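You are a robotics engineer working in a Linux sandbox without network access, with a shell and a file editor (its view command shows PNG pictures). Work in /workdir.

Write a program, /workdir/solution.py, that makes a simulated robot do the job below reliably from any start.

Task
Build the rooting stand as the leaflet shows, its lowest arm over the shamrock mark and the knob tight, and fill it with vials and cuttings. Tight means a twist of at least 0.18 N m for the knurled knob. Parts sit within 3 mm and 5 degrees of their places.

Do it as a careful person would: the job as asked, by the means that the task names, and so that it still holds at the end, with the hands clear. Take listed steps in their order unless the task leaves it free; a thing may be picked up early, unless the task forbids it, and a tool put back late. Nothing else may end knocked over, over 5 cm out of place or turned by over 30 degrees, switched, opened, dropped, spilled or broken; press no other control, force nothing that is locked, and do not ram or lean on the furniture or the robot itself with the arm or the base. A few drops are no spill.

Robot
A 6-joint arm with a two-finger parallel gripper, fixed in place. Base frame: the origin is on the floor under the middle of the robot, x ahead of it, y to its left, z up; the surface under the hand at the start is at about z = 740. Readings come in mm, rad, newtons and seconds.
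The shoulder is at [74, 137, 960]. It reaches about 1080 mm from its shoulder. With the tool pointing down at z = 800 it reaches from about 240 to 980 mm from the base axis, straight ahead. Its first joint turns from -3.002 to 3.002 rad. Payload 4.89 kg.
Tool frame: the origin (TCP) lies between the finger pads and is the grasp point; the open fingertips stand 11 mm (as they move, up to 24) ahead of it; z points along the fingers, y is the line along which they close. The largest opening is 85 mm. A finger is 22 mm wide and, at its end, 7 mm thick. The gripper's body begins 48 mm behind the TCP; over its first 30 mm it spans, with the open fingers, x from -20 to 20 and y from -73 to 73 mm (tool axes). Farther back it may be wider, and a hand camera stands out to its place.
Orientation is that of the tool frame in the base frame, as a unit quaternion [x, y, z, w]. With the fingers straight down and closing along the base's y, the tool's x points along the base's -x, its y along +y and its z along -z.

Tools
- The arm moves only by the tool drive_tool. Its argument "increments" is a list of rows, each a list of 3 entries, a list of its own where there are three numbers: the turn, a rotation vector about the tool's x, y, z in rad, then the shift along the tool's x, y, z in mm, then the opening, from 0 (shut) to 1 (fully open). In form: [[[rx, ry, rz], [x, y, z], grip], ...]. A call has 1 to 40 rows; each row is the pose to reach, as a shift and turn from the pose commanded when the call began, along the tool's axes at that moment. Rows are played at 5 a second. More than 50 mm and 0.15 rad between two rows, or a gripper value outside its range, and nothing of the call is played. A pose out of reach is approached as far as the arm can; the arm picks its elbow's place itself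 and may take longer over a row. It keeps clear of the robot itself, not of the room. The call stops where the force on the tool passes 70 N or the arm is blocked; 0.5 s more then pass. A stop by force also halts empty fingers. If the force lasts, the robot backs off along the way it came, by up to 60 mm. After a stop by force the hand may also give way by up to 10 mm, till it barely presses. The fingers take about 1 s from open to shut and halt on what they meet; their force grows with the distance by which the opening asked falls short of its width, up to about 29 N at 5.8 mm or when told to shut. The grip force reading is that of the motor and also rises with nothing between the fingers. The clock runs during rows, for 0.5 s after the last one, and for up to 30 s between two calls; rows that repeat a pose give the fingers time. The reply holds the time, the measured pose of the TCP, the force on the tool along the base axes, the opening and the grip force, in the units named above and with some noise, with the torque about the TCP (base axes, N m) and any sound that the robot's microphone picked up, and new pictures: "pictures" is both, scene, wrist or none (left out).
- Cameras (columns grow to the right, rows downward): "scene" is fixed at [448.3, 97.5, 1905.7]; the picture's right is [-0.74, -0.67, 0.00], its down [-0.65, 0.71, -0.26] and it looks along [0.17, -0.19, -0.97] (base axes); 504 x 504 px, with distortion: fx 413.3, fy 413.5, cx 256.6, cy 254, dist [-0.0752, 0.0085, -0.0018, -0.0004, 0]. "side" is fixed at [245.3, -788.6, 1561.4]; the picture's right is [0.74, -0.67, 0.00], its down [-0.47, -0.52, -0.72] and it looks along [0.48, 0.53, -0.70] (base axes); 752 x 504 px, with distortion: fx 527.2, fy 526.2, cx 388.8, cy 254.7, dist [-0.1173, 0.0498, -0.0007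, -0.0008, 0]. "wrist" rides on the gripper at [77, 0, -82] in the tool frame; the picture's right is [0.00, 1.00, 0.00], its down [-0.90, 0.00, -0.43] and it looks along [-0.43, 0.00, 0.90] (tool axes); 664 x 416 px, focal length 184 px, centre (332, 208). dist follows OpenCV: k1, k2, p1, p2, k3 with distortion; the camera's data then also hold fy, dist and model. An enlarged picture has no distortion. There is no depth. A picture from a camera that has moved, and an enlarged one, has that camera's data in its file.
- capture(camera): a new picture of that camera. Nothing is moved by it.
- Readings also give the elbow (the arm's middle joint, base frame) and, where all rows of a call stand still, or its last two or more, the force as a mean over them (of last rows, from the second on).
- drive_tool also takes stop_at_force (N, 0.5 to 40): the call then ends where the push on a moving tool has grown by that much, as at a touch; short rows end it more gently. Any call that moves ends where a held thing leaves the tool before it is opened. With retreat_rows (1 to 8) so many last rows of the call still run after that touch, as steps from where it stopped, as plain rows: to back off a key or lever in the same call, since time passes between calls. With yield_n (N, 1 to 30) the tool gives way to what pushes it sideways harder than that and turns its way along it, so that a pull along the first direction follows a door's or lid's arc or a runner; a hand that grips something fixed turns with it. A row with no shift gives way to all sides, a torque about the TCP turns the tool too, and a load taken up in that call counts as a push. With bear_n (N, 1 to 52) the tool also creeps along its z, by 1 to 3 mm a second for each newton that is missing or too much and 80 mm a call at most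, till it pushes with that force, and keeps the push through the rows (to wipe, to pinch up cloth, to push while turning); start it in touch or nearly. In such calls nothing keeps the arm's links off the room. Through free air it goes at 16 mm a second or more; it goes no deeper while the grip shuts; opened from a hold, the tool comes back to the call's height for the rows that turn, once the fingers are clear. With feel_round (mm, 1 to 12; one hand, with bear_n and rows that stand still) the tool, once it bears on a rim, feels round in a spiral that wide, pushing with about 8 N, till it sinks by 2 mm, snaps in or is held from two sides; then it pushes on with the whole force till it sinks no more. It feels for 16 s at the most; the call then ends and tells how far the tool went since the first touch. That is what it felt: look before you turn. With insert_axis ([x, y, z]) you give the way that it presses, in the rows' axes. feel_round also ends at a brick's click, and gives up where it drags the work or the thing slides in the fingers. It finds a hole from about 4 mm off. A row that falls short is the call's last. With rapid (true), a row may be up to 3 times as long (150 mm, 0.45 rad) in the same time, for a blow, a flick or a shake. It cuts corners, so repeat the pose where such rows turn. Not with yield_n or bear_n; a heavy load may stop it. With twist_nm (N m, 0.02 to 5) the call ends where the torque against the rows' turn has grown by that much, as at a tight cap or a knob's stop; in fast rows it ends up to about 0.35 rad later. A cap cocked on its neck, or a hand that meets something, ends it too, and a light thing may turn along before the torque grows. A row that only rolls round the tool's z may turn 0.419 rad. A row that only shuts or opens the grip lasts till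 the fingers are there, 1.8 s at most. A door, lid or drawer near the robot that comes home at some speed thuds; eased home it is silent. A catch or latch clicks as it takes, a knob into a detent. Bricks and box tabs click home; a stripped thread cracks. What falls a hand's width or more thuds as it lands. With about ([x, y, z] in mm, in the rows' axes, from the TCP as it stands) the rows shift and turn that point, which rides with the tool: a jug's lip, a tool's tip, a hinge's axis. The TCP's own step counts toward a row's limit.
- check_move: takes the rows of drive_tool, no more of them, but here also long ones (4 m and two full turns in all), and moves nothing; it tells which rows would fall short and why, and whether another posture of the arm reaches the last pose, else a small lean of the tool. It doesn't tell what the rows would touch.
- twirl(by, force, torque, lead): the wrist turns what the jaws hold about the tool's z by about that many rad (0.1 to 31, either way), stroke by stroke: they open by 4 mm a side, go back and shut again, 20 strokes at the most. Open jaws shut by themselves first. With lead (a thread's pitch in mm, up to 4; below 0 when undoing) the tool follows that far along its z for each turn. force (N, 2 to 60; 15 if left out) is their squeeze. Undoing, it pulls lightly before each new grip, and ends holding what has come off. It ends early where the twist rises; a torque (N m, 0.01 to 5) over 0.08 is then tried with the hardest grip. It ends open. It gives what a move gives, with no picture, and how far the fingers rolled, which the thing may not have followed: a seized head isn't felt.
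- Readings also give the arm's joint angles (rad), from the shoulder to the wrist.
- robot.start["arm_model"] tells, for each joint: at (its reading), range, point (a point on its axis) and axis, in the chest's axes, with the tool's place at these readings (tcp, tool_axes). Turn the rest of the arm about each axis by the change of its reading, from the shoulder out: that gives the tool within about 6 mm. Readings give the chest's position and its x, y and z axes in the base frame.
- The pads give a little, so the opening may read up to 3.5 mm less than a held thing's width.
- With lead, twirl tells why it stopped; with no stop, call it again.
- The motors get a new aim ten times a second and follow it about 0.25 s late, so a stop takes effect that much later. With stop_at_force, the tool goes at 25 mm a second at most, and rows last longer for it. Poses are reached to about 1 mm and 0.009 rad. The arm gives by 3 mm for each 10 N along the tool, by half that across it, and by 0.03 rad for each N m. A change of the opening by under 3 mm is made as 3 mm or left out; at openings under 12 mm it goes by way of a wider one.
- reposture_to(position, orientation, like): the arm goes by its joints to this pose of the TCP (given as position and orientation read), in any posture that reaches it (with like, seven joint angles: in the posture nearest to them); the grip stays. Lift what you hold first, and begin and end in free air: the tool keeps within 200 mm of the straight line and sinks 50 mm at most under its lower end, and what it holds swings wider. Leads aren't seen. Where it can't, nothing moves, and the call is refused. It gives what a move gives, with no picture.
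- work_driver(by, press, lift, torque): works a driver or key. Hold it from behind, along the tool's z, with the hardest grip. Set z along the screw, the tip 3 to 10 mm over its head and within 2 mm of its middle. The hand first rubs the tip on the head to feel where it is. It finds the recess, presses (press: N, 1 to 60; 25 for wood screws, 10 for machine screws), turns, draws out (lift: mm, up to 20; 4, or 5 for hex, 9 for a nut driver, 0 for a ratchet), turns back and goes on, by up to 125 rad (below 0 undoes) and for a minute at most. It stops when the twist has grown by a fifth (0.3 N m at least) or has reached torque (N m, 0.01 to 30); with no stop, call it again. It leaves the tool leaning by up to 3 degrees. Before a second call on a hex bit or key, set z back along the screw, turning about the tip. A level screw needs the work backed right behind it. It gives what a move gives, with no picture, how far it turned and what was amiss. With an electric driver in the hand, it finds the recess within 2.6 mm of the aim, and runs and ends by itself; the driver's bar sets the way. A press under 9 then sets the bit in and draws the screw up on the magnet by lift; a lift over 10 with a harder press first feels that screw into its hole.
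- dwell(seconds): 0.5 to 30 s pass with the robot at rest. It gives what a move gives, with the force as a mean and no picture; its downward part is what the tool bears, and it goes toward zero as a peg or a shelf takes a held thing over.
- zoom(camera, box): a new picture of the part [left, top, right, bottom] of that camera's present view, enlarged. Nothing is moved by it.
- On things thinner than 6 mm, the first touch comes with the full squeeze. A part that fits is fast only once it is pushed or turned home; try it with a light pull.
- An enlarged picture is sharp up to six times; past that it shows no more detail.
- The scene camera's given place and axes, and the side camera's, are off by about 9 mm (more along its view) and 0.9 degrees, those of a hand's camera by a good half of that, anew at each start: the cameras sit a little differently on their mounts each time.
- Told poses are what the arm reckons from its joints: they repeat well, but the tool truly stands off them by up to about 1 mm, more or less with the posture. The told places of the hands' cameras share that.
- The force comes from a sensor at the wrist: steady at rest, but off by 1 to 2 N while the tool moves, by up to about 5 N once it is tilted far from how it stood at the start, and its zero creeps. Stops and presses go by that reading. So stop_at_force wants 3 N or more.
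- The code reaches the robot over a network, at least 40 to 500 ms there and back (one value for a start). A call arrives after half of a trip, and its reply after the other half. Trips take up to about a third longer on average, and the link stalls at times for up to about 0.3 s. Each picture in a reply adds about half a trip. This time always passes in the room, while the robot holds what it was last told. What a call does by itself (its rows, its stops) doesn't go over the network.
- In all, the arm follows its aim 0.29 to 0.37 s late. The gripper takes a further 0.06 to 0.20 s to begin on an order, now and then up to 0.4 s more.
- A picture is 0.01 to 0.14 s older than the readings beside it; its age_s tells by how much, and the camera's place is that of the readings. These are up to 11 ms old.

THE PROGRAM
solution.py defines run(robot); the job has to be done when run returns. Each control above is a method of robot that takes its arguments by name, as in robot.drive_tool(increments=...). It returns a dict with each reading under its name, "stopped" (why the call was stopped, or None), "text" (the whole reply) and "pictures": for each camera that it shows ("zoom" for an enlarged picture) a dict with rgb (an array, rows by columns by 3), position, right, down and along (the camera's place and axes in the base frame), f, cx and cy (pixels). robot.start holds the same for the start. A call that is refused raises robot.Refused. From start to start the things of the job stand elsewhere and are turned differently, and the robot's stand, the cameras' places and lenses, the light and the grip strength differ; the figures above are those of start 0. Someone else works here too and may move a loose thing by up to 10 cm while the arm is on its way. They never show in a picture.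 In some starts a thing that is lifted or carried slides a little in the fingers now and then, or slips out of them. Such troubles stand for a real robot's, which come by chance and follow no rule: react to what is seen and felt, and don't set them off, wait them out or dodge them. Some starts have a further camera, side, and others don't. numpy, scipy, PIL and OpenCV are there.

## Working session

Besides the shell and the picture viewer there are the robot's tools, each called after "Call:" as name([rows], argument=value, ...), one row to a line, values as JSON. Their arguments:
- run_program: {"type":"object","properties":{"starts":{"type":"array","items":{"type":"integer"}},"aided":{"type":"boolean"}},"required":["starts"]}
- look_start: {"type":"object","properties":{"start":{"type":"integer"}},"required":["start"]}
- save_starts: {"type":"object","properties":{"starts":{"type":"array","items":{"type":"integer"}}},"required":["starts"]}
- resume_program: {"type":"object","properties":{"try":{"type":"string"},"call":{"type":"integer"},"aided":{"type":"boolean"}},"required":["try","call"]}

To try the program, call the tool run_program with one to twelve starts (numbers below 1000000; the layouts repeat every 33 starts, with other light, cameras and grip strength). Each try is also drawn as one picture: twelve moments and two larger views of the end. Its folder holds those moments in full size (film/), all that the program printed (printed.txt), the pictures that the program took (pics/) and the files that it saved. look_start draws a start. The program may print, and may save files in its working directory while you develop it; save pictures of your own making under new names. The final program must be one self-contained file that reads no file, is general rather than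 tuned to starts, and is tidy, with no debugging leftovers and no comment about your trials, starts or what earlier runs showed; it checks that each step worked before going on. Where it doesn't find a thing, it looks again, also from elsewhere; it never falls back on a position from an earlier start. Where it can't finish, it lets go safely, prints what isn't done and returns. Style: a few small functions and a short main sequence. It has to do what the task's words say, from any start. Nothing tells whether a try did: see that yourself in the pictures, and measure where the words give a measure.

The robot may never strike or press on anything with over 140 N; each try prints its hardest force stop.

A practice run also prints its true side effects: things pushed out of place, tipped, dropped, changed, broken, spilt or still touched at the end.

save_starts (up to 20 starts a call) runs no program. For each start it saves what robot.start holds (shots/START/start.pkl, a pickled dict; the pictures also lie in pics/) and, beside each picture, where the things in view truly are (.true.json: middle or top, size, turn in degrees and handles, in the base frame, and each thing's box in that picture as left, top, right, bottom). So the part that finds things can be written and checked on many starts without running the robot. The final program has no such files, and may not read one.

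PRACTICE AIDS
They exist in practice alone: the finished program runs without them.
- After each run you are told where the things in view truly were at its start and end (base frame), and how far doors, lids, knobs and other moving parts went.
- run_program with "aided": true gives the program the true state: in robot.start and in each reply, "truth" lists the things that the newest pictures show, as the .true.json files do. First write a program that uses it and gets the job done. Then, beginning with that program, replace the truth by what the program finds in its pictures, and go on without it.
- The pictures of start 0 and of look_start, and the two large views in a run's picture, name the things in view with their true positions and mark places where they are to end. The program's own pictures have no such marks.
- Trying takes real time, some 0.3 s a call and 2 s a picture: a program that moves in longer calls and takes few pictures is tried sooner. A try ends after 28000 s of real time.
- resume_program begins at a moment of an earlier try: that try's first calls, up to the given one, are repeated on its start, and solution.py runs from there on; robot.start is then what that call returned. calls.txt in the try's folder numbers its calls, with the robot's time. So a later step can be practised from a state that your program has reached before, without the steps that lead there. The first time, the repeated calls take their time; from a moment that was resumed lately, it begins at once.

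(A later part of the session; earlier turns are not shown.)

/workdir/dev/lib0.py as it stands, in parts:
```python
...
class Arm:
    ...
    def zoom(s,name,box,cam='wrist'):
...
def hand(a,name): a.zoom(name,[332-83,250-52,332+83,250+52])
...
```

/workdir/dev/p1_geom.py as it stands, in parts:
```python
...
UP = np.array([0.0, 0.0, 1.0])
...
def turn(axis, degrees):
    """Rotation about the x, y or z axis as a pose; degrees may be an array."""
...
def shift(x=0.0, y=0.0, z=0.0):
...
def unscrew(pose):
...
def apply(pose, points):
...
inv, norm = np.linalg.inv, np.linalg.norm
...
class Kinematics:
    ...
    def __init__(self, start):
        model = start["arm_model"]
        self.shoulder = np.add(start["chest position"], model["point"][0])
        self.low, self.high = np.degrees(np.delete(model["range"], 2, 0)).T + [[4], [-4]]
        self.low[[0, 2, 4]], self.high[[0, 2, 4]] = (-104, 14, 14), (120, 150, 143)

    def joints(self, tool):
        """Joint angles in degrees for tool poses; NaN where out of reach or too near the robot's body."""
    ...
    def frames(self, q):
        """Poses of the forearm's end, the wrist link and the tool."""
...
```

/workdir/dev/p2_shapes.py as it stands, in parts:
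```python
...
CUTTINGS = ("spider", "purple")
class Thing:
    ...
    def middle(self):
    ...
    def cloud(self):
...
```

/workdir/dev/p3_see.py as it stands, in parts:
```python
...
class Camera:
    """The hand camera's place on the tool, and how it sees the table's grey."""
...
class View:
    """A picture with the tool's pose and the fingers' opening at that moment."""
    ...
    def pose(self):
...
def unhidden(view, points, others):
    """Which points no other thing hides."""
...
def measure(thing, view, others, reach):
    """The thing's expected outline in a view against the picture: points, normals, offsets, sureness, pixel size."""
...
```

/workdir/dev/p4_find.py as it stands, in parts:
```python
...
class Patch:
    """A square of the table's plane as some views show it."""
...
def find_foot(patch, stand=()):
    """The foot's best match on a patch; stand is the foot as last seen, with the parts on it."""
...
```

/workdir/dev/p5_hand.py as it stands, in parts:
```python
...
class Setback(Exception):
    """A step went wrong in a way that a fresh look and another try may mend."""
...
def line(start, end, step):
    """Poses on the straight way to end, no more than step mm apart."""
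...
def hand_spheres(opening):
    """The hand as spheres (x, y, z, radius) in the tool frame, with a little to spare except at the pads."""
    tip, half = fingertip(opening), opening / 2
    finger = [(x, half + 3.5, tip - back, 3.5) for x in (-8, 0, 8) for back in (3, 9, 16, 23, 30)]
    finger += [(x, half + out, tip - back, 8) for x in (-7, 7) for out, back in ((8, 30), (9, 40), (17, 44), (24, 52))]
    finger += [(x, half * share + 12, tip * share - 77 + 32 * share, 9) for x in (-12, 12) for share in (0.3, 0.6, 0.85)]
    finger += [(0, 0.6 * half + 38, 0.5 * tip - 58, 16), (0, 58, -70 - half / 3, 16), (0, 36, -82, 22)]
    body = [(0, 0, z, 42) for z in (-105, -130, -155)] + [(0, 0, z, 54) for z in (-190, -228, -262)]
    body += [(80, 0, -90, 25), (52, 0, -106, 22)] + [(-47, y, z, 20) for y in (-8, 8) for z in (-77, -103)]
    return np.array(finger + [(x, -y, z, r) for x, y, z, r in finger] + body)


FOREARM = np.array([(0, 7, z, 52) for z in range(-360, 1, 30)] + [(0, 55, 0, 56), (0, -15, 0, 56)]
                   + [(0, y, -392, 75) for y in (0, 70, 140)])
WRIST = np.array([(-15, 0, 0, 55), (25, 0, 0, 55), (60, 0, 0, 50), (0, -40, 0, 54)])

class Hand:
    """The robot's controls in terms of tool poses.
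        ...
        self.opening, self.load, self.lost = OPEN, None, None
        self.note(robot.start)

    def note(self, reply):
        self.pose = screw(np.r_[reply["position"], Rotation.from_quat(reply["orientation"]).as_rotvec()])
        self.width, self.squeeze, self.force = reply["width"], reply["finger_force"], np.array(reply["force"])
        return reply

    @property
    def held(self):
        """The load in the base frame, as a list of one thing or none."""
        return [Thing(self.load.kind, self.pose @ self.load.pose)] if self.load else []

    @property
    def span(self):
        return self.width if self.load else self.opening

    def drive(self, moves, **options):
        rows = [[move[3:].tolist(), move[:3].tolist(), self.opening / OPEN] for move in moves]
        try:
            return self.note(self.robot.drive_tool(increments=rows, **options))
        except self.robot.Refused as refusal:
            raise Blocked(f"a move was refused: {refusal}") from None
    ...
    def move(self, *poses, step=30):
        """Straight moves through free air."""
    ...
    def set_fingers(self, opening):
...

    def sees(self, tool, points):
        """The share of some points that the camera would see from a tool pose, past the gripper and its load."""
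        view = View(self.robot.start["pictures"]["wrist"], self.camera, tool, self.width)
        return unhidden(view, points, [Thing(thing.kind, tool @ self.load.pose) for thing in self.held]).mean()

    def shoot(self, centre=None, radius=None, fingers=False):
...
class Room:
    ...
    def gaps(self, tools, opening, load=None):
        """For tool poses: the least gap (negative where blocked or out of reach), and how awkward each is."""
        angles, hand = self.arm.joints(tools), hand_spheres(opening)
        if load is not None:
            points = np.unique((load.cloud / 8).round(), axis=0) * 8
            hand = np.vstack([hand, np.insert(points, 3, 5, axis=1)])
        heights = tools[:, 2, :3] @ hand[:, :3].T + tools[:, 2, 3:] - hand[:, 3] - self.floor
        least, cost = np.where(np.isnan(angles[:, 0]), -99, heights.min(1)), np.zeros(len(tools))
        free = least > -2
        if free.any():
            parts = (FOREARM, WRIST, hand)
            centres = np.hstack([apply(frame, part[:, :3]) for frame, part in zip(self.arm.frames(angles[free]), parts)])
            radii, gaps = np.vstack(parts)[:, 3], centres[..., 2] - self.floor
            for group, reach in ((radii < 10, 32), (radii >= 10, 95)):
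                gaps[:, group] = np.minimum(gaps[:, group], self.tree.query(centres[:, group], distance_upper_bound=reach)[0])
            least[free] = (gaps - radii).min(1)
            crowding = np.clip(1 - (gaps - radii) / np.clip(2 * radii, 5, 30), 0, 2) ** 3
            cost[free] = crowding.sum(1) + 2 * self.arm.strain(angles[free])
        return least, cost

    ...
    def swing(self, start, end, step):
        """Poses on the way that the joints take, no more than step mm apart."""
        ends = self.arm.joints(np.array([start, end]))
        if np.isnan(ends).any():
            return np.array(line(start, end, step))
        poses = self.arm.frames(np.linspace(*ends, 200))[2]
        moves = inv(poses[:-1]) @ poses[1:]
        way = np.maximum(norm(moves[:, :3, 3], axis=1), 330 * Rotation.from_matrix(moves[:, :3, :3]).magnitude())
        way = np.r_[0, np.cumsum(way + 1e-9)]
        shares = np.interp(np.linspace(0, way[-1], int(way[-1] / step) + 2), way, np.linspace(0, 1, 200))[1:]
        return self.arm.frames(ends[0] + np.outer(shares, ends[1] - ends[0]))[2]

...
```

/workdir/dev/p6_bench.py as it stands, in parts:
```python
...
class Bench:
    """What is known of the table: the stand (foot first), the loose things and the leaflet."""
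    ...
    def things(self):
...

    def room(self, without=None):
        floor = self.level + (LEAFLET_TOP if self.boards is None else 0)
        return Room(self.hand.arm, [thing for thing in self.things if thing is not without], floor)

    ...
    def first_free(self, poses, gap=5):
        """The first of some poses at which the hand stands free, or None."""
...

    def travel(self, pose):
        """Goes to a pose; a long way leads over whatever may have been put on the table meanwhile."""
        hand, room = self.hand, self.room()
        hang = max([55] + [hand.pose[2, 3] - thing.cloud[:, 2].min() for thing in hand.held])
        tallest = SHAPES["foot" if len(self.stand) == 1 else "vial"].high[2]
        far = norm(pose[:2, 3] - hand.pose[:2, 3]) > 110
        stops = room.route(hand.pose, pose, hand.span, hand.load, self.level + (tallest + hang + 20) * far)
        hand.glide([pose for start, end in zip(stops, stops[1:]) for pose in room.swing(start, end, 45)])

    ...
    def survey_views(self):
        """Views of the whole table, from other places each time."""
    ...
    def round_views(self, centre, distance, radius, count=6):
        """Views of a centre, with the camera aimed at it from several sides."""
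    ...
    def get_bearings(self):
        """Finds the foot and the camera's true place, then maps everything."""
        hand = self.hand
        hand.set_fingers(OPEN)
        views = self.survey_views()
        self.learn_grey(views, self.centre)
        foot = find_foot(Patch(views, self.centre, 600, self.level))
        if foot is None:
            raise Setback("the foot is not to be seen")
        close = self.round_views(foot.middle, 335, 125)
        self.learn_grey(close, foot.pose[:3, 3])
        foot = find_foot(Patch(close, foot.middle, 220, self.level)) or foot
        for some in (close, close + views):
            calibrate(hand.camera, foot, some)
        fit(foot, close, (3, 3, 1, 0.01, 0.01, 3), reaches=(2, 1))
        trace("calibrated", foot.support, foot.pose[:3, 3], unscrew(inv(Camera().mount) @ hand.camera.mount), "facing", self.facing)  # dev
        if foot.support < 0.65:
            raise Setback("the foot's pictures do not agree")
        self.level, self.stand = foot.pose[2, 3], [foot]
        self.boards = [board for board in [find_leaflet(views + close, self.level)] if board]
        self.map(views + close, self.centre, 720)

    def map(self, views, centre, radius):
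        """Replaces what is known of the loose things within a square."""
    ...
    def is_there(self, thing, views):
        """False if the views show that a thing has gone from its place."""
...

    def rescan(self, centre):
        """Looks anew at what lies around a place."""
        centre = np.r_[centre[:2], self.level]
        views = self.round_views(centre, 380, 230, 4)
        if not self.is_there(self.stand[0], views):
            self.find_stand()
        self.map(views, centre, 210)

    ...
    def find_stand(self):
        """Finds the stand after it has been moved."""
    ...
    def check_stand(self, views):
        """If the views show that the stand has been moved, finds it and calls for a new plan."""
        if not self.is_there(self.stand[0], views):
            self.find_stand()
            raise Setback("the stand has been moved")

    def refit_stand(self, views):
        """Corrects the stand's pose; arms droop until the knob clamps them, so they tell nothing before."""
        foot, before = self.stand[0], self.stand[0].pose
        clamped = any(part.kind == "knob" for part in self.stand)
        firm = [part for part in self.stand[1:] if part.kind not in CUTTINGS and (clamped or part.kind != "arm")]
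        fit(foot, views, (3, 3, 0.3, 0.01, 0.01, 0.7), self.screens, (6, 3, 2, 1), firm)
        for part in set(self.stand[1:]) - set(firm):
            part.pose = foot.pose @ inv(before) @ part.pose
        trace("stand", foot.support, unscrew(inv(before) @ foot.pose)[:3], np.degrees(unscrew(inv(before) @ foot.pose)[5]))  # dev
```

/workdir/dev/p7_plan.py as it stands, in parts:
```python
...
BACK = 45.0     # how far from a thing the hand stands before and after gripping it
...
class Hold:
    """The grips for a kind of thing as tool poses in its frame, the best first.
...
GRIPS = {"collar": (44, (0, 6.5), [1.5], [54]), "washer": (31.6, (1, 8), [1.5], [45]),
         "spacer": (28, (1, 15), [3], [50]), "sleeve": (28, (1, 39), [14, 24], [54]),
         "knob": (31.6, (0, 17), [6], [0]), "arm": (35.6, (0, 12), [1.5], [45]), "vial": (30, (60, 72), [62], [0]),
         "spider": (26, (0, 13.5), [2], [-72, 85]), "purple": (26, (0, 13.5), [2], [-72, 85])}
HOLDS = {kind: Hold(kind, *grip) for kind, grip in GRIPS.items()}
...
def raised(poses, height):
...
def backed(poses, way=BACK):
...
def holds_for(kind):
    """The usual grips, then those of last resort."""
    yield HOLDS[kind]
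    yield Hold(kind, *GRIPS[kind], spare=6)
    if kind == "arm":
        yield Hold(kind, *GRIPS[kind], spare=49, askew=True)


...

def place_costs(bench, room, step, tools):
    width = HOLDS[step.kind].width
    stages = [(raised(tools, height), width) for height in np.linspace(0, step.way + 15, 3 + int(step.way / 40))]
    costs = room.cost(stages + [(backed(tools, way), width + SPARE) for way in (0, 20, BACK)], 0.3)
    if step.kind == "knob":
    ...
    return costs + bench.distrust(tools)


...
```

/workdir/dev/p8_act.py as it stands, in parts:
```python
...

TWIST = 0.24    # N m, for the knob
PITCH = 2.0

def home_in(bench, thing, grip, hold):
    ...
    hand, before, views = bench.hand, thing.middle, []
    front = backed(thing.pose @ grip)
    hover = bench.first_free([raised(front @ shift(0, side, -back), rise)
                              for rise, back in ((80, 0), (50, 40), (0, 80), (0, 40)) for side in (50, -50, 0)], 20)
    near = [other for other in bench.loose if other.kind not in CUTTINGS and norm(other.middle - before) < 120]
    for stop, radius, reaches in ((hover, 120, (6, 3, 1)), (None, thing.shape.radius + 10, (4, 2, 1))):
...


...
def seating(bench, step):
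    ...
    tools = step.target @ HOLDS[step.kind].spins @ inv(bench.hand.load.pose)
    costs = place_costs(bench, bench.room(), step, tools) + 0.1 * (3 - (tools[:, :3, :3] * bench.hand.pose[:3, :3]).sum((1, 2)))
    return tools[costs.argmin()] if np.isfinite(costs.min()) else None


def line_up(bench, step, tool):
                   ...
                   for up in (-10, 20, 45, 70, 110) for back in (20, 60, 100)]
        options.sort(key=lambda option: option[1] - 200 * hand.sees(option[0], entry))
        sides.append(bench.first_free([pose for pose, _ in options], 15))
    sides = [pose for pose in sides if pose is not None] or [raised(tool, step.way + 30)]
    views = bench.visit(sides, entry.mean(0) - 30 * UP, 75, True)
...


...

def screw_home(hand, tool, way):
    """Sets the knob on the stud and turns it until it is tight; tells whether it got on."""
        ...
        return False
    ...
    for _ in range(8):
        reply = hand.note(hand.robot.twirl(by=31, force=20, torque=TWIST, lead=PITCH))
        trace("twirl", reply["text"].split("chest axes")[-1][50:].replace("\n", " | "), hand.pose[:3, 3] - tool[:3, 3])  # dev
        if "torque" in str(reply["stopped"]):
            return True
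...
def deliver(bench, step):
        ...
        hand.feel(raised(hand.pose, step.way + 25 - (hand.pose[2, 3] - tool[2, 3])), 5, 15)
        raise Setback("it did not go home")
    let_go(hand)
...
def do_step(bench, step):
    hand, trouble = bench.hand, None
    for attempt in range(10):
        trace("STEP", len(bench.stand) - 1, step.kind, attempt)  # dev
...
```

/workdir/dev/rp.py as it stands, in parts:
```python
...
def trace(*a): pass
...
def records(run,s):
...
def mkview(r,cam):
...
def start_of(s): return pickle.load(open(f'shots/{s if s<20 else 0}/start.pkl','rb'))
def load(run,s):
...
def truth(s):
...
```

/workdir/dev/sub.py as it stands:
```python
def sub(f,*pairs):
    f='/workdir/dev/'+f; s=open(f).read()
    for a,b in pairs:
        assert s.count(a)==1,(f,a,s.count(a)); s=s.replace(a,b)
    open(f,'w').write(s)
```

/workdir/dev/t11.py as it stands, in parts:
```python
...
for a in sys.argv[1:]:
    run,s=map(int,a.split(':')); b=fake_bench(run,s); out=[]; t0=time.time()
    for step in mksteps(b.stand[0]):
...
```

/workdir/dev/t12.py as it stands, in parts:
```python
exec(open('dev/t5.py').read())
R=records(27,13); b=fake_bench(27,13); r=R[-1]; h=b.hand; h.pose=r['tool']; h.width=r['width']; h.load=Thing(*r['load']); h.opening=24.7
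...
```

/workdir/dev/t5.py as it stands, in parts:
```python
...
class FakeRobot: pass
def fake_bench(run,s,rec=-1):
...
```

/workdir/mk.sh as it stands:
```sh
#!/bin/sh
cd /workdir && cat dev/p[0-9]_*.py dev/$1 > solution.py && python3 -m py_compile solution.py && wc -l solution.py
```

View /workdir/runs/027_start9/film.png

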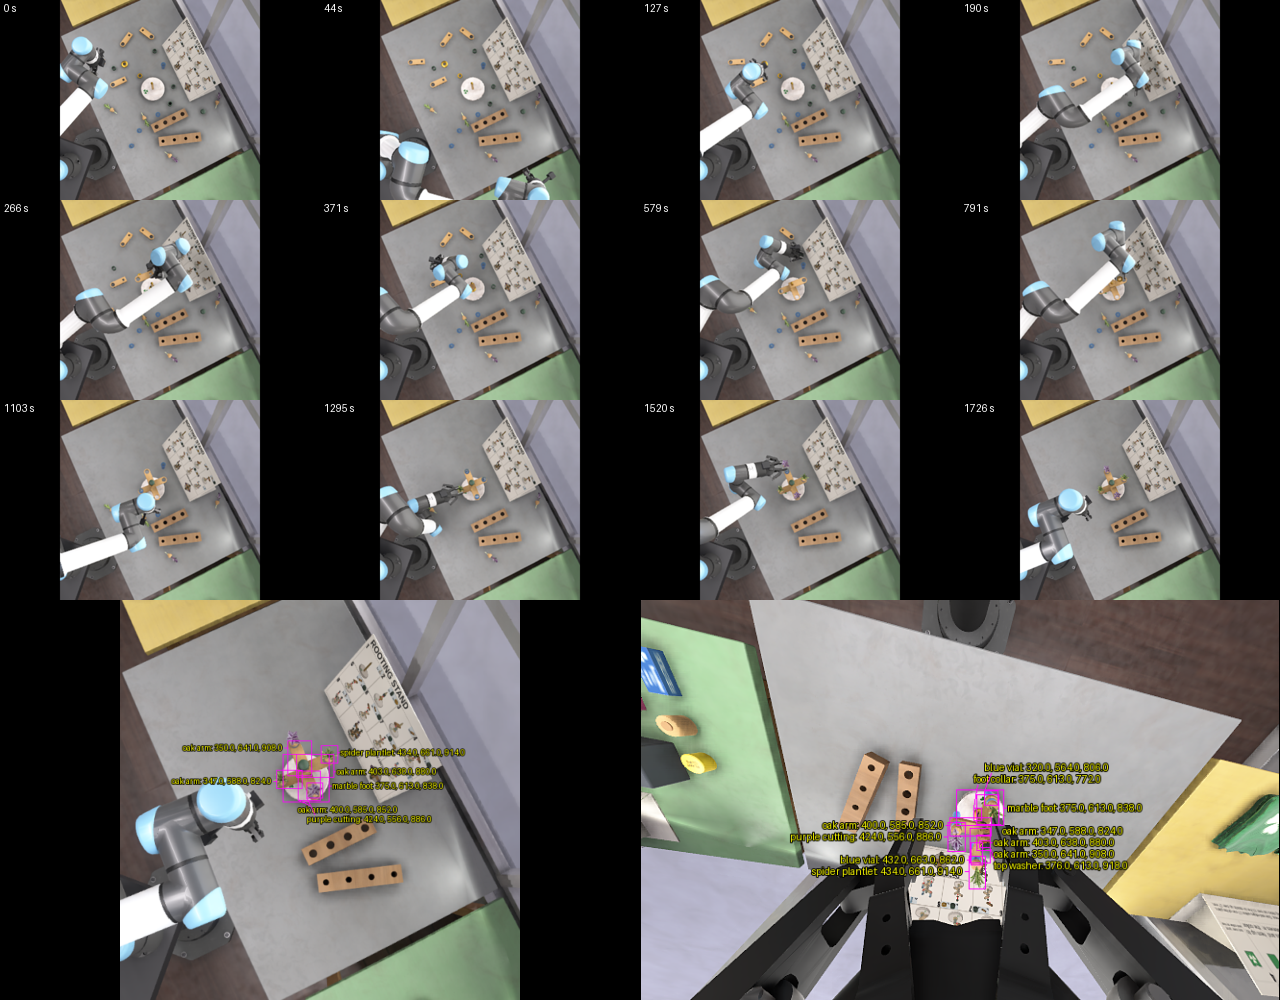

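```bash
cd /workdir && cat > dev/t13.py <<'EOF'
exec(open('dev/t5.py').read())
np.set_printoptions(precision=1,suppress=True)
R=records(27,9); b=fake_bench(27,9,72); h=b.hand; T0=R[72]['tool']
print([(t.kind,t.middle.round()) for t in b.stand+b.boards])
def rep(T):
    q=h.arm.joints(T); print('pose',T[:3,3],q)
    for name,frame,part in zip(('fore','wrist','hand'),h.arm.frames(q),(FOREARM,WRIST,hand_spheres(85))):
        c=apply(frame,part[:,:3]); best=min(((cKDTree(t.cloud).query(c)[0]-part[:,3]).min(),t.kind,(cKDTree(t.cloud).query(c)[0]-part[:,3]).argmin()) for t in b.things)
        print('   ',name,round(best[0],1),best[1],part[best[2]],c[best[2]])
rep(T0)
T=T0.copy(); T[:3,3]=(211.6,949.6,800.5); rep(T)
rep(T0@shift(z=15)); rep(T0@shift(z=45))
T=T0.copy(); T[:3,3]=(211.4,900.2,877.6); rep(T)
print(R[72]['pic'].keys()); m=start_of(9)['arm_model']; print(m)
EOF
python3 dev/t13.py; grep -n "" runs/027_start9/calls.txt | awk '$2>615 && $2<642'
```

```text
[('foot', array([376., 613., 838.])), ('collar', array([376., 613., 772.])), ('sleeve', array([376., 613., 798.])), ('arm', array([348., 588., 824.])), ('spacer', array([376., 613., 838.])), ('arm', array([401., 585., 852.])), ('spacer', array([376., 613., 866.])), ('arm', array([404., 638., 880.])), ('spacer', array([376., 613., 894.])), ('leaflet', array([536., 819., 869.]))]
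pose [215. 942. 803.] [ 64.6  69.3  41.7 127.5  57.6 119.2]
    fore 12.6 foot [  0   7 -60  52] [357.  642.1 991.7]
    wrist 85.0 foot [  0 -40   0  54] [302.4 730.  970.2]
    hand 36.9 arm [-8.  46.   7.6  3.5] [251.4 970.2 792. ]
pose [211.6 949.6 800.5] [ 65.   70.8  39.  126.6  57.7 119.7]
    fore 13.3 foot [  0   7 -60  52] [354.9 649.8 987.6]
    wrist 91.9 foot [  0 -40   0  54] [299.8 737.7 967.3]
    hand 35.6 arm [-8.  46.   7.6  3.5] [248.  977.8 789.5]
pose [209.3 948.7 790.9] [ 65.2  71.2  39.6 127.7  57.7 119.8]
    fore 6.9 foot [  0   7 -60  52] [353.1 649.4 978.9]
    wrist 90.0 spacer [  0 -40   0  54] [297.7 736.8 957.6]
    hand 26.0 arm [-8.  46.   7.6  3.5] [245.6 976.9 779.9]
pose [197.8 962.1 766.6] [ 66.2  75.3  34.9 127.7  58.  121. ]
    fore 1.8 foot [  0   7 -90  52] [333.8 638.1 963.4]
    wrist 96.5 arm [  0 -40   0  54] [288.3 750.5 932.3]
    hand 14.7 arm [-8.  46.   7.6  3.5] [234.2 990.3 755.6]
pose [211.4 900.2 877.6] [ 63.6  57.2  54.4 127.5  57.3 118. ]
    fore 58.5 foot [  0 -15   0  56] [ 394.4  639.6 1045.9]
    wrist 99.0 foot [  0 -40   0  54] [ 296.8  688.  1045.9]
    hand 111.2 arm [-8.  46.   7.6  3.5] [247.8 928.4 866.6]
dict_keys(['position', 'right', 'down', 'along', 'f', 'cx', 'cy', 'age_s', 'rgb'])
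{'at': [1.28264, 0.21485, 0.0, 1.60117, 1.81602, 1.5708, 1.28247], 'range': [[-2.96706, 2.96706], [-1.65806, 1.95477], [0.0, 0.0], [0.03491, 2.86234], [-1.15192, 4.76475], [-2.96706, 2.96706], [-3.05433, 3.05433]], 'point': [[60.0, 0.0, 0.0], [-72.3, 39.2, 0.0], [-72.3, 39.2, 0.0], [79.0, 88.8, 415.2], [187.1, 453.4, 320.1], [65.3, 489.5, 320.1], [93.8, 585.4, 220.1]], 'axis': [[0.0, 0.0, 1.0], [-0.9588, 0.2842, 0.0], [0.0, 0.0, 0.0], [-0.9588, 0.2842, 0.0], [0.9588, -0.2842, 0.0], [-0.2842, -0.9588, 0.0], [0.0, 0.0001, -1.0]], 'slides': [False, False, False, False, False, False, False], 'tcp': [93.8, 585.4, 78.0], 'tool_axes': [[-1.0, -0.0001, 0.0], [-0.0001, 1.0, 0.0001], [0.0, 0.0001, -1.0]]}
237:237 618.9 s drive_tool
238:238 624.4 s drive_tool
239:239 624.9 s zoom
240:240 627.7 s drive_tool
241:241 628.1 s zoom
242:242 630.2 s drive_tool
243:243 633.8 s drive_tool
244:244 640.1 s drive_tool
```

```bash
cd /workdir && cat > dev/main_knob.py <<'EOF'


def run(robot):
    def say(tag, r):
        print(tag, r['position'], 'F', r['force'], 'q', r['joint angles'], r['elbow'], r['text'].split('chest axes')[-1][55:].replace('\n', ' | ')[:250], flush=True)
        return r
    z = [0, 0, 0]
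    say('start', robot.dwell(seconds=0.5))
    robot.capture(camera='scene')
    for k in range(6):
        r = say('in', robot.drive_tool(increments=[[z, [0, 0, 3], 1]] * 3))
        if 'hardest' in r['text']: break
    for c in ('scene', 'side'):
        if c in robot.start['pictures'] or c == 'scene':
            try: robot.capture(camera=c)
            except robot.Refused as e: print(e)
    robot.zoom(camera='scene', box=[170, 90, 370, 290])
    say('out', robot.drive_tool(increments=[[z, [0, 0, -10 * k], 1] for k in (1, 2, 3, 4, 4, 4)]))
EOF
./mk.sh main_knob.py; grep -A60 "STEP 8 arm 3" runs/027_start9/trace.txt | grep " stand "; ls shots/9/pics
```

```text
1505 solution.py
 918 stand 0.63 [0.77, 0.1, -0.02] -0.05
 990 stand 0.55 [-0.77, 0.25, -0.01] 0.00
000_scene.json
000_scene.png
000_scene.true.json
000_side.json
000_side.png
000_side.true.json
000_wrist.json
000_wrist.png
000_wrist.true.json
```

Call:
resume_program(try="027_start9", call=241)

```text
start 9: the program ran to its end; ended at 645 s after 11 calls; force stops 0; side effects: none; picture: runs/030_start9/film.png
truly, at the start (base frame, mm): marble foot middle [376.0, 613.0, 838.0], turned -49.0 degrees; foot collar middle [144.0, 711.0, 746.0], turned 94.0 degrees; long sleeve middle [511.0, 557.0, 760.0], turned -128.0 degrees; oak arm middle [95.0, 873.0, 746.0], turned -105.0 degrees; spacer ring middle [302.0, 861.0, 748.0], turned 42.0 degrees; oak arm middle [-37.0, 665.0, 746.0], turned -157.0 degrees; spacer ring middle [88.0, 662.0, 748.0], turned -44.0 degrees; oak arm middle [148.0, 583.0, 746.0], turned -136.0 degrees; spacer ring middle [495.0, 672.0, 748.0], turned 38.0 degrees; oak arm middle [214.0, 960.0, 746.0], turned -20.0 degrees; top washer middle [266.0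, 670.0, 744.0], turned 50.0 degrees; blue vial middle [387.0, 335.0, 776.0], turned 60.0 degrees; spider plantlet middle [164.0, 404.0, 757.0], turned -120.0 degrees; blue vial middle [373.0, 234.0, 776.0], turned 170.0 degrees; purple cutting middle [623.0, 248.0, 757.0], turned 78.0 degrees; blue vial middle [392.0, 772.0, 776.0], turned -72.0 degrees
truly, at the end (base frame, mm): marble foot middle [375.0, 613.0, 838.0], turned -49.0 degrees; foot collar middle [375.0, 613.0, 772.0], turned 91.0 degrees; long sleeve middle [375.0, 612.0, 798.0], turned -116.0 degrees; oak arm middle [404.0, 638.0, 878.0], turned 42.0 degrees; spacer ring middle [375.0, 613.0, 895.0], turned 40.0 degrees; oak arm middle [347.0, 588.0, 824.0], turned -138.0 degrees; spacer ring middle [375.0, 613.0, 838.0], turned -32.0 degrees; oak arm middle [400.0, 585.0, 851.0], turned -48.0 degrees; spacer ring middle [375.0, 613.0, 866.0], turned 35.0 degrees; oak arm middle [214.0, 960.0, 746.0], turned -20.0 degrees; top washer middle [266.0, 670.0, 744.0], turned 50.0 degrees; blue vial middle [387.0, 335.0, 776.0], turned 60.0 degrees; spider plantlet middle [164.0, 404.0, 757.0], turned -120.0 degrees; blue vial middle [373.0, 234.0, 776.0], turned 170.0 degrees; purple cutting middle [623.0, 248.0, 757.0], turned 78.0 degrees; blue vial middle [392.0, 772.0, 776.0], turned -72.0 degrees
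start [215.2, 942.0, 802.8] F [1.3, 2.0, 0.1] q [1.127, 1.208, 0.0, 0.73, 2.227, 1.005, 2.082] [224.2, 361.9, 1110.9] 
in [213.6, 943.4, 800.6] F [1.2, 1.6, 0.1] q [1.129, 1.215, 0.0, 0.724, 2.229, 1.005, 2.084] [224.1, 363.0, 1108.0] 1.0]]
in [213.0, 944.9, 800.9] F [1.4, 1.2, 0.1] q [1.131, 1.22, 0.0, 0.714, 2.229, 1.005, 2.086] [223.9, 364.1, 1106.1] .0004, 1.0]]
in [213.0, 946.3, 799.5] F [1.4, 1.2, -0.1] q [1.133, 1.225, 0.0, 0.705, 2.227, 1.012, 2.087] [222.9, 365.1, 1104.1] .0006, 1.0]]
in [211.4, 948.3, 799.1] F [1.5, 1.3, 0.0] q [1.136, 1.23, 0.0, 0.695, 2.225, 1.014, 2.091] [222.1, 366.1, 1101.8] .0007, 1.0]]
in [211.0, 949.3, 799.2] F [1.3, 1.5, 0.3] q [1.138, 1.234, 0.0, 0.691, 2.227, 1.014, 2.093] [222.1, 367.0, 1100.0] .0009, 1.0]]
in [209.9, 951.2, 799.1] F [1.9, 1.7, 0.1] q [1.14, 1.239, 0.0, 0.681, 2.227, 1.014, 2.093] [221.9, 367.8, 1098.2] .0012, 1.0]] | hardest press of base, trunk or arm so far: 34 N
out [222.8, 932.6, 821.1] F [0.7, 2.0, -0.8] q [1.115, 1.161, 0.0, 0.771, 2.215, 1.007, 2.066] [225.1, 352.9, 1129.0] ardest press of base, trunk or arm so far: 35 N
```

```bash
cd /workdir && ls runs/030_start9/pics | tail -8; python3 - <<'EOF'
import glob
from PIL import Image
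fs=sorted(glob.glob('runs/030_start9/pics/*.png'))[-3:]
ims=[Image.open(f) for f in fs]
ims=[i.resize((int(i.width*800/i.height),800),Image.LANCZOS) for i in ims]
M=Image.new('RGB',(sum(i.width for i in ims),800)); x=0
for i in ims: M.paste(i,(x,0)); x+=i.width
M.resize((2000,int(800*2000/M.width))).save('pics/a.png'); print(fs)
EOF
```

```text
281_zoom.json
281_zoom.png
283_scene.json
283_scene.png
290_scene.json
290_scene.png
291_zoom.json
291_zoom.png
['runs/030_start9/pics/283_scene.png', 'runs/030_start9/pics/290_scene.png', 'runs/030_start9/pics/291_zoom.png']
```

View /workdir/pics/a.png

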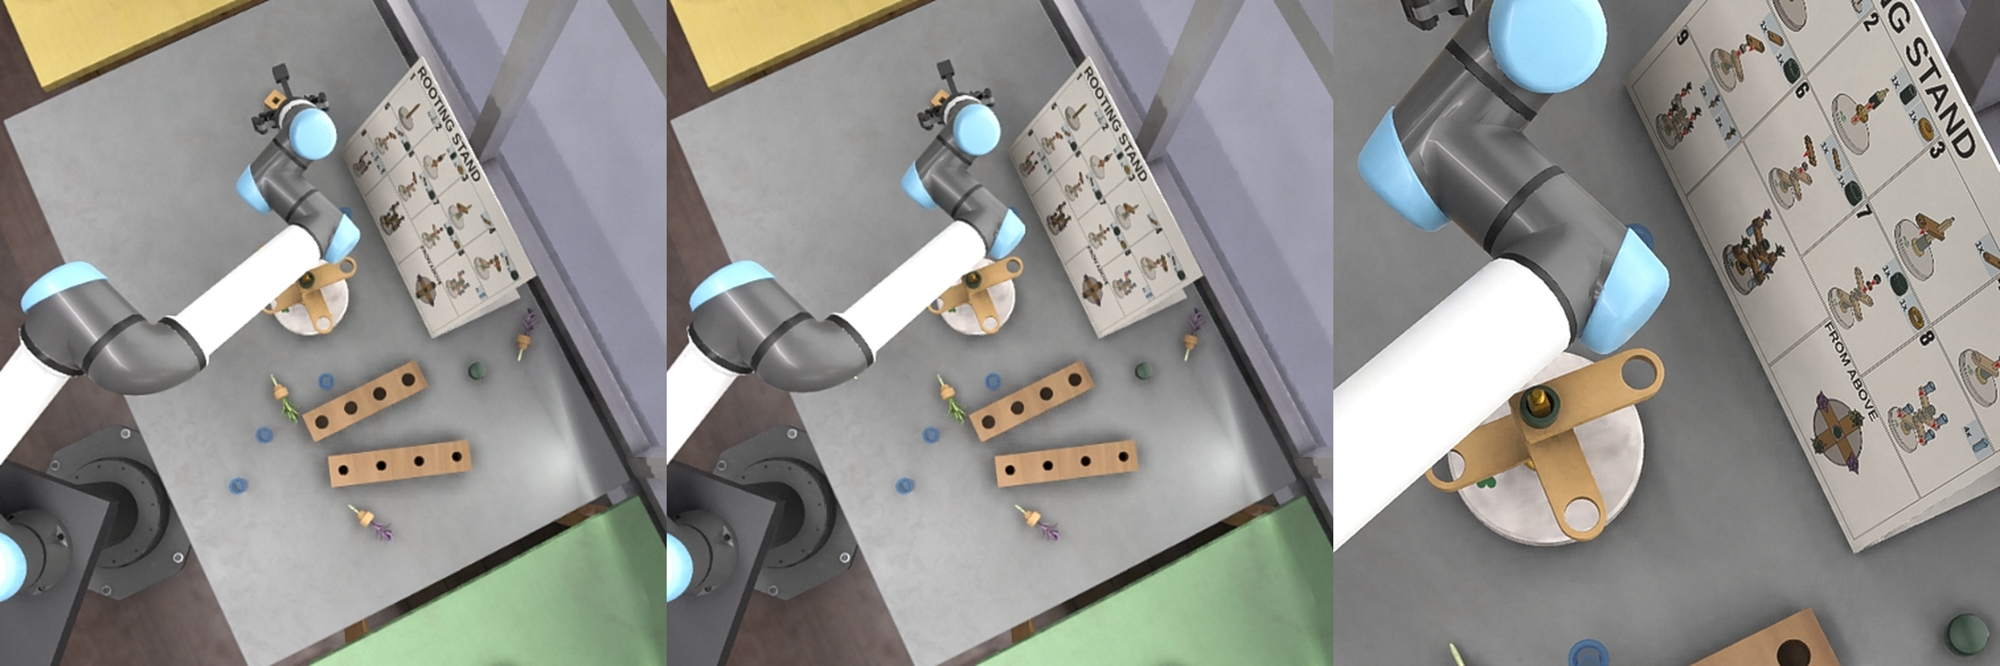

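```bash
cd /workdir && python3 - <<'EOF'
exec(open('dev/sub.py').read())
sub('p5_hand.py',
('''FOREARM = np.array([(0, 7, z, 52) for z in range(-360, 1, 30)] + [(0, 55, 0, 56), (0, -15, 0, 56)]
                   + [(0, y, -392, 75) for y in (0, 70, 140)])
WRIST = np.array([(-15, 0, 0, 55), (25, 0, 0, 55), (60, 0, 0, 50), (0, -40, 0, 54)])''',
'''FOREARM = np.array([(0, y, z, 72) for y in (-18, 32) for z in range(-345, 16, 40)] + [(0, y, -392, 80) for y in (0, 70, 140)])
WRIST = np.array([(-15, 0, 0, 62), (25, 0, 0, 62), (60, 0, 0, 56), (0, -40, 0, 60)])'''),
('[(0, 0, z, 54) for z in (-190, -228, -262)]','[(0, 0, z, 57) for z in (-190, -228, -262)]'),
('''        self.width, self.squeeze, self.force = reply["width"], reply["finger_force"], np.array(reply["force"])
''','''        self.width, self.squeeze = reply["width"], reply["finger_force"]
        self.force, self.twist = np.array(reply["force"]), reply["wrist_torque"][2]
        press = reply.get("text", "").partition("hardest press")[2][:40]  # dev
        if press != getattr(self, "press", ""): self.press = press; trace("PRESS", press); print("PRESS", press)  # dev
'''),
('''    def sees(self, tool, points):
        """The share of some points that the camera would see from a tool pose, past the gripper and its load."""
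        view = View(self.robot.start["pictures"]["wrist"], self.camera, tool, self.width)
        return unhidden(view, points, [Thing(thing.kind, tool @ self.load.pose) for thing in self.held]).mean()
''','''    def sees(self, tool, points, screens):
        """The share of some points that the camera would see from a tool pose, past the gripper and its load."""
        view = View(self.robot.start["pictures"]["wrist"], self.camera, tool, self.span)
        return unhidden(view, points, [*screens, *(Thing(load.kind, tool @ self.load.pose) for load in self.held)]).mean()
'''),
('''        """Poses on the way that the joints take, no more than step mm apart."""
        ends = self.arm.joints(np.array([start, end]))
        if np.isnan(ends).any():
            return np.array(line(start, end, step))
''','''        """Poses no more than step mm apart: straight on where that needs no turn, else as the joints would go."""
        ends = self.arm.joints(np.array([start, end]))
        straight = np.allclose(start[:3, :3], end[:3, :3]) and np.isfinite(self.arm.joints(np.array(line(start, end, 10)))).all()
        if straight or np.isnan(ends).any():
            return np.array(line(start, end, step))
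'''),
('(radii >= 10, 95)','(radii >= 10, 110)'),
)
sub('p6_bench.py',
('''    def room(self, without=None):''','''    @property
    def firm(self):
        """The stand's parts that keep their shape and place; arms droop until the knob clamps them."""
        clamped = any(part.kind == "knob" for part in self.stand)
        return [part for part in self.stand if part.kind not in CUTTINGS and (clamped or part.kind != "arm")]

    def room(self, without=None):'''),
('''    def travel(self, pose):''','''    def vantage(self, options, points, gap, screens=()):
        """Of some poses, each with a cost, the free one that best shows the points, or None."""
        options = sorted(options, key=lambda option: option[1] - 200 * self.hand.sees(option[0], points, screens))
        return self.first_free([pose for pose, _ in options], gap)

    def travel(self, pose):'''),
('''    def rescan(self, centre):''','''    def stand_is_there(self, views):
        return all(self.is_there(part, views) for part in self.firm if part.kind in ("foot", "arm"))

    def rescan(self, centre):'''),
('''        views = self.round_views(centre, 380, 230, 4)
        if not self.is_there(self.stand[0], views):''','''        views = self.round_views(centre, 380, 230, 4)
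        if not self.stand_is_there(views):'''),
('''        views = self.survey_views()
        if not self.is_there(self.stand[0], views):''','''        views = self.survey_views()
        if not self.stand_is_there(views):'''),
('''calls for a new plan."""
        if not self.is_there(self.stand[0], views):''','''calls for a new plan."""
        if not self.stand_is_there(views):'''),
('''        """Corrects the stand's pose; arms droop until the knob clamps them, so they tell nothing before."""
        foot, before = self.stand[0], self.stand[0].pose
        clamped = any(part.kind == "knob" for part in self.stand)
        firm = [part for part in self.stand[1:] if part.kind not in CUTTINGS and (clamped or part.kind != "arm")]
''','''        """Corrects small errors in the stand's pose."""
        (foot, *firm), before = self.firm, self.stand[0].pose
'''),
)
sub('p7_plan.py',
('def place_costs(bench, room, step, tools):','def place_costs(bench, room, step, tools, gap=0.3):'),
('for way in (0, 20, BACK)], 0.3)','for way in (0, 20, BACK)], gap)'),
('yield Hold(kind, *GRIPS[kind], spare=49, askew=True)','yield Hold(kind, *GRIPS[kind][:2], [3], [45], spare=49, askew=True)'),
)
sub('p8_act.py',
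('''TWIST = 0.24    # N m, for the knob
''','''TIGHT = 0.18    # N m
'''),
('''    front = backed(thing.pose @ grip)
    hover = bench.first_free([raised(front @ shift(0, side, -back), rise)
                              for rise, back in ((80, 0), (50, 40), (0, 80), (0, 40)) for side in (50, -50, 0)], 20)
''','''    options = [(raised(backed(thing.pose @ grip, BACK + back) @ shift(0, side), rise), abs(abs(side) - 50) / 2 - rise / 3)
               for rise, back in ((80, 0), (50, 40), (0, 80), (0, 40)) for side in (-90, -50, -15, 15, 50, 90)]
    hover = bench.vantage(options, thing.cloud[::10], 20, set(bench.things) - {thing})
'''),
('''    costs = place_costs(bench, bench.room(), step, tools) + 0.1 * (3 - (tools[:, :3, :3] * bench.hand.pose[:3, :3]).sum((1, 2)))
''','''    turning = 3 - (tools[:, :3, :3] * bench.hand.pose[:3, :3]).sum((1, 2))
    costs = place_costs(bench, bench.room(), step, tools, -1.9) + 0.1 * turning
'''),
('''        options.sort(key=lambda option: option[1] - 200 * hand.sees(option[0], entry))
        sides.append(bench.first_free([pose for pose, _ in options], 15))
''','''        sides.append(bench.vantage(options, entry, 15))
'''),
('''def screw_home(hand, tool, way):''','''def tighten(hand):
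    """Turns the seated knob on, with a push that keeps the foot from turning along; returns the twist reached."""
    hand.move(hand.pose @ turn("z", -70))
    twists = [hand.twist]
    hand.set_fingers(HOLDS["knob"].shut)
    while len(twists) < 17 and twists[-1] - twists[0] < TIGHT + 0.08:
        hand.drive(np.outer((0.025, 0.05, 0.075, 0.075), np.eye(6)[5]), bear_n=8)
        twists.append(hand.twist)
    trace("tighten", twists, hand.force, hand.squeeze, hand.pose[:3, 3])  # dev
    print("twist", round(max(twists) - twists[0], 2), len(twists))  # dev
    hand.set_fingers(HOLDS["knob"].opening)
    return max(twists) - twists[0]


def screw_home(hand, tool, way):'''),
('torque=TWIST, lead=PITCH','torque=0.08, lead=PITCH'),
('''        if "torque" in str(reply["stopped"]):''','''        if reply["stopped"] and tighten(hand) > TIGHT + 0.04:'''),
('''        raise Setback("it did not go home")''','''        if not step.tries:
            bench.find_stand()
        raise Setback("it did not go home")'''),
('hand, trouble = bench.hand, None\n    for attempt in range(10):','hand, trouble = bench.hand, "no grip suits its seat"\n    for attempt in range(12):'),
)
EOF
cat > dev/t14.py <<'EOF'
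exec(open('dev/t5.py').read())
# false alarms of the stand check on single views, and finding the turned stand
for s in map(int,sys.argv[1:]):
    R=records(27,s); out=[]
    for r in R:
        if r['state'] and any(k=='knob' for k,p in r['state']['stand']):
            b=fake_bench.__globals__['B'] if 0 else None
            rb=FakeRobot(); rb.start=start_of(s); b=Bench(Hand(rb)); st=r['state']; b.level=st['level']; b.stand,b.loose,b.boards=(things(st,(k,)) for k in ('stand','loose','boards'))
            cam=Camera(); cam.mount,cam.grey=r['mount'],r['grey']; v=mkview(r,cam); b.hand.pose=r['tool']; b.hand.load=r['load'] and Thing(*r['load'])
            sure=[measure(p,v,set(b.screens)-{p},2.5)[3] for p in b.firm if p.kind in('foot','arm')]
            m=min([x.mean() for x in sure if len(x)>=30],default=9)
            if m<.55: out.append((r['n'],round(float(m),2)))
    print(s,out,flush=True)
EOF
python3 dev/t14.py 0 1 4 9 12 13 14 17 | cut -c1-600
```

```text
0 [(106, 0.51)]
1 []
4 [(177, 0.51)]
9 []
12 [(169, 0.26), (172, 0.16), (173, 0.09), (174, 0.1), (175, 0.16), (176, 0.21), (177, 0.09), (178, 0.25), (181, 0.1), (185, 0.22), (186, 0.21), (187, 0.25), (188, 0.29), (189, 0.31), (190, 0.24), (198, 0.23), (199, 0.18), (200, 0.37), (201, 0.25), (202, 0.44), (203, 0.19), (204, 0.31), (207, 0.15), (211, 0.4), (212, 0.52), (213, 0.47)]
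13 [(125, 0.42)]
14 [(97, 0.54), (153, 0.44), (155, 0.0), (179, 0.51)]
17 []
```

```bash
cd /workdir && cat > dev/t15.py <<'EOF'
exec(open('dev/t5.py').read())
R=records(27,12)
for ns in ((185,186,187,188),(181,182,183,184),(198,199,200,201)):
    b=fake_bench(27,12,ns[0]); cam=Camera(); cam.mount,cam.grey=R[-1]['mount'],R[-1]['grey']; V=[mkview(R[n],cam) for n in ns]
    f=find_foot(Patch(V,b.stand[0].middle,260,b.level),b.stand); print(ns,f and (f.support,f.pose[:3,3],np.degrees(unscrew(inv(b.stand[0].pose)@f.pose)[5])))
EOF
python3 dev/t15.py; ls -d runs/02[0-7]_* | tr '\n' ' '; (timeout 560 python3 dev/t11.py 27:0 27:1 27:3 27:4 27:5 > /tmp/a.txt 2>&1 &) ; sed -i 's/b=fake_bench(run,s); out/b=fake_bench(run,s,next(r["n"] for r in records(run,s) if r["state"] and r["state"]["loose"])); b.stand=b.stand[:1]; out/' dev/t11.py; sleep 1; pkill -f t11.py; sleep 1; (timeout 540 python3 dev/t11.py 27:0 27:1 27:3 27:4 27:5 > /tmp/a.txt 2>&1 &) ; timeout 540 python3 dev/t11.py 27:9 27:12 27:13 27:14 27:17; cat /tmp/a.txt
```

```text
(185, 186, 187, 188) (np.float64(0.6577062403551145), array([635.19548426, 230.74115253, 739.53300276]), np.float64(12.71159045480463))
(181, 182, 183, 184) None
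(198, 199, 200, 201) (np.float64(0.57830042393301), array([635.8619986 , 231.19055986, 739.79315078]), np.float64(12.177040388368566))
runs/020_start7 runs/021_start7 runs/022_start7 runs/023_start7 runs/024_start7 runs/025_start1 runs/025_start3 runs/025_start6 runs/025_start7 runs/026_start1 runs/026_start13 runs/026_start14 runs/026_start7 runs/027_start0 runs/027_start1 runs/027_start12 runs/027_start13 runs/027_start14 runs/027_start17 runs/027_start3 runs/027_start4 runs/027_start5 runs/027_start9 9 13s arm9 hold2 9.1/0.0 t45 skew45 r972 | purple19 hold0 13.4/inf t108 skew0 r997
12 15s spider:none [('purple', np.float64(2.0))]
13 10s purple19 hold0 15.1/inf t117 skew0 r947
14 12s arm:none [] | spider17 hold0 13.3/inf t-99 skew0 r977
17 10s arm9 hold2 6.8/0.0 t45 skew30 r957
0 12s spider18 hold0 13.1/inf t-90 skew0 r896 | purple19 hold0 13.4/inf t-108 skew0 r976
1 8s arm9 hold2 3.2/0.0 t45 skew15 r993
3 13s spider18 hold0 13.8/inf t126 skew0 r944 | purple19 hold0 14.9/inf t-99 skew0 r708
4 9s arm:none []
5 9s collar1 hold0 15.3/inf t27 skew0 r788 | arm7 hold0 13.4/inf t-18 skew0 r913 | arm9 hold2 4.2/0.0 t18 skew-15 r989
```

```bash
cd /workdir && grep "choice arm\|SETBACK" runs/027_start14/trace.txt | cut -c1-150; grep -m1 " map " runs/027_start14/trace.txt | grep -o "\[\(arm\|foot\) [^]]*\] [0-9.]*"; python3 - <<'EOF'
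exec(open('dev/rp.py').read())
for s in (14,4): print([(t['name'],np.round(t['centre']).tolist(),t.get('turn')) for t in truth(s) if 'arm' in t['name']])
EOF
```

```text
 467 SETBACK things are not where they were
 504 choice arm [736.0, -76.0, 747.0] cost 2.34 grip 1.80 place 0.26 tilt -45 at [9.0, 0.0, 26.0]
 579 choice arm [870.0, 6.0, 747.0] cost 0.22 grip 0.00 place 0.01 tilt 45 at [9.0, -0.0, 26.0]
 657 choice arm [1088.0, -296.0, 747.0] cost 2.64 grip 1.80 place 0.00 tilt -45 at [-9.0, -0.0, 26.0]
 665 SETBACK things are not where they were
 666 choice arm [977.0, -84.0, 746.0] cost 4.55 grip 2.22 place 0.00 tilt 9 at [62.0, -0.0, 26.0]
 741 choice arm [1086.0, -295.0, 747.0] cost 1.87 grip 0.00 place 0.00 tilt 45 at [-9.0, 0.0, 26.0]
[foot [735.0, -322.0, 838.0] 0.86
[arm [736.0, -76.0, 747.0] 0.75
[arm [870.0, 6.0, 747.0] 0.75
[arm [977.0, -84.0, 746.0] 0.73
[arm [1088.0, -296.0, 747.0] 0.70
[('oak arm', [736.0, -76.0, 746.0], None), ('oak arm', [870.0, 6.0, 746.0], None), ('oak arm', [977.0, -84.0, 746.0], None), ('oak arm', [1087.0, -296.0, 746.0], None)]
[('oak arm', [113.0, 834.0, 746.0], None), ('oak arm', [92.0, 592.0, 746.0], None), ('oak arm', [226.0, 890.0, 746.0], None), ('oak arm', [343.0, 966.0, 746.0], None)]
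```

```bash
cd /workdir && cat > dev/main_probe2.py <<'EOF'


def run(robot):
    from scipy.optimize import least_squares
    global FOREARM
    R = []
    with open('/workdir/runs/027_start12/views.pkl', 'rb') as f:
        for _ in range(22): R.append(pickle.load(f))
    bench = Bench(Hand(robot)); hand = bench.hand; st = R[-1]['state']; bench.level = st['level']
    bench.stand, bench.loose, bench.boards = ([Thing(k, p) for k, p in st[key]] for key in ('stand', 'loose', 'boards'))
    top = apply(bench.stand[0].pose, 195.5 * UP)[0]
    def local(q): return apply(inv(hand.arm.frames(q)[0]), top)[0]
    for z, y in [(-60, -28), (-60, 7), (-60, -50), (-60, -70), (-60, 45), (-60, 70), (-140, 7), (-140, -28), (-140, -50), (-140, 50), (0, 7), (0, -28), (0, -60), (0, 70), (-30, -45)]:
        s = least_squares(lambda a: local(np.r_[a, 0, 0, 0]) - (90, y, z), [20, 50, 60]).x
        qs = np.array([np.r_[s, a, b, 0] for a in range(-50, 120, 10) for b in (60, 90, 120)])
        tools = hand.arm.frames(qs)[2]
        g = np.minimum(*[bench.room(without=bench.stand[0]).gaps(raised(tools, d), 85)[0] for d in (0, -60)])
        g = np.minimum(g, 60) - 0.05 * abs(qs[:, 3] - 30) - .05 * abs(qs[:, 4] - 90)
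        if g.max() < 20: print(z, y, 'no pose', s, g.max()); continue
        tool = tools[g.argmax()]
        try:
            bench.travel(raised(tool, 60)); hand.move(tool)
        except Setback as e: print(z, y, e); continue
        down = np.r_[tool[:3, :3].T @ (-3 * UP), 0, 0, 0]; z0 = hand.pose[2, 3]
        for k in range(1, 24):
            r = hand.drive([down] * 2)
            if hand.pose[2, 3] - (z0 - 3 * k) > 3: break
        q = np.degrees(np.delete(r['joint angles'], 2))
        print(z, y, 'k', k, 'post in forearm frame', local(q).round(1), 'q', q.round(), 'F', hand.force, flush=True)
        hand.drive([-down * 10, -down * 20, -down * 30, -down * 30])
EOF
./mk.sh main_probe2.py
```

```text
1548 solution.py
```

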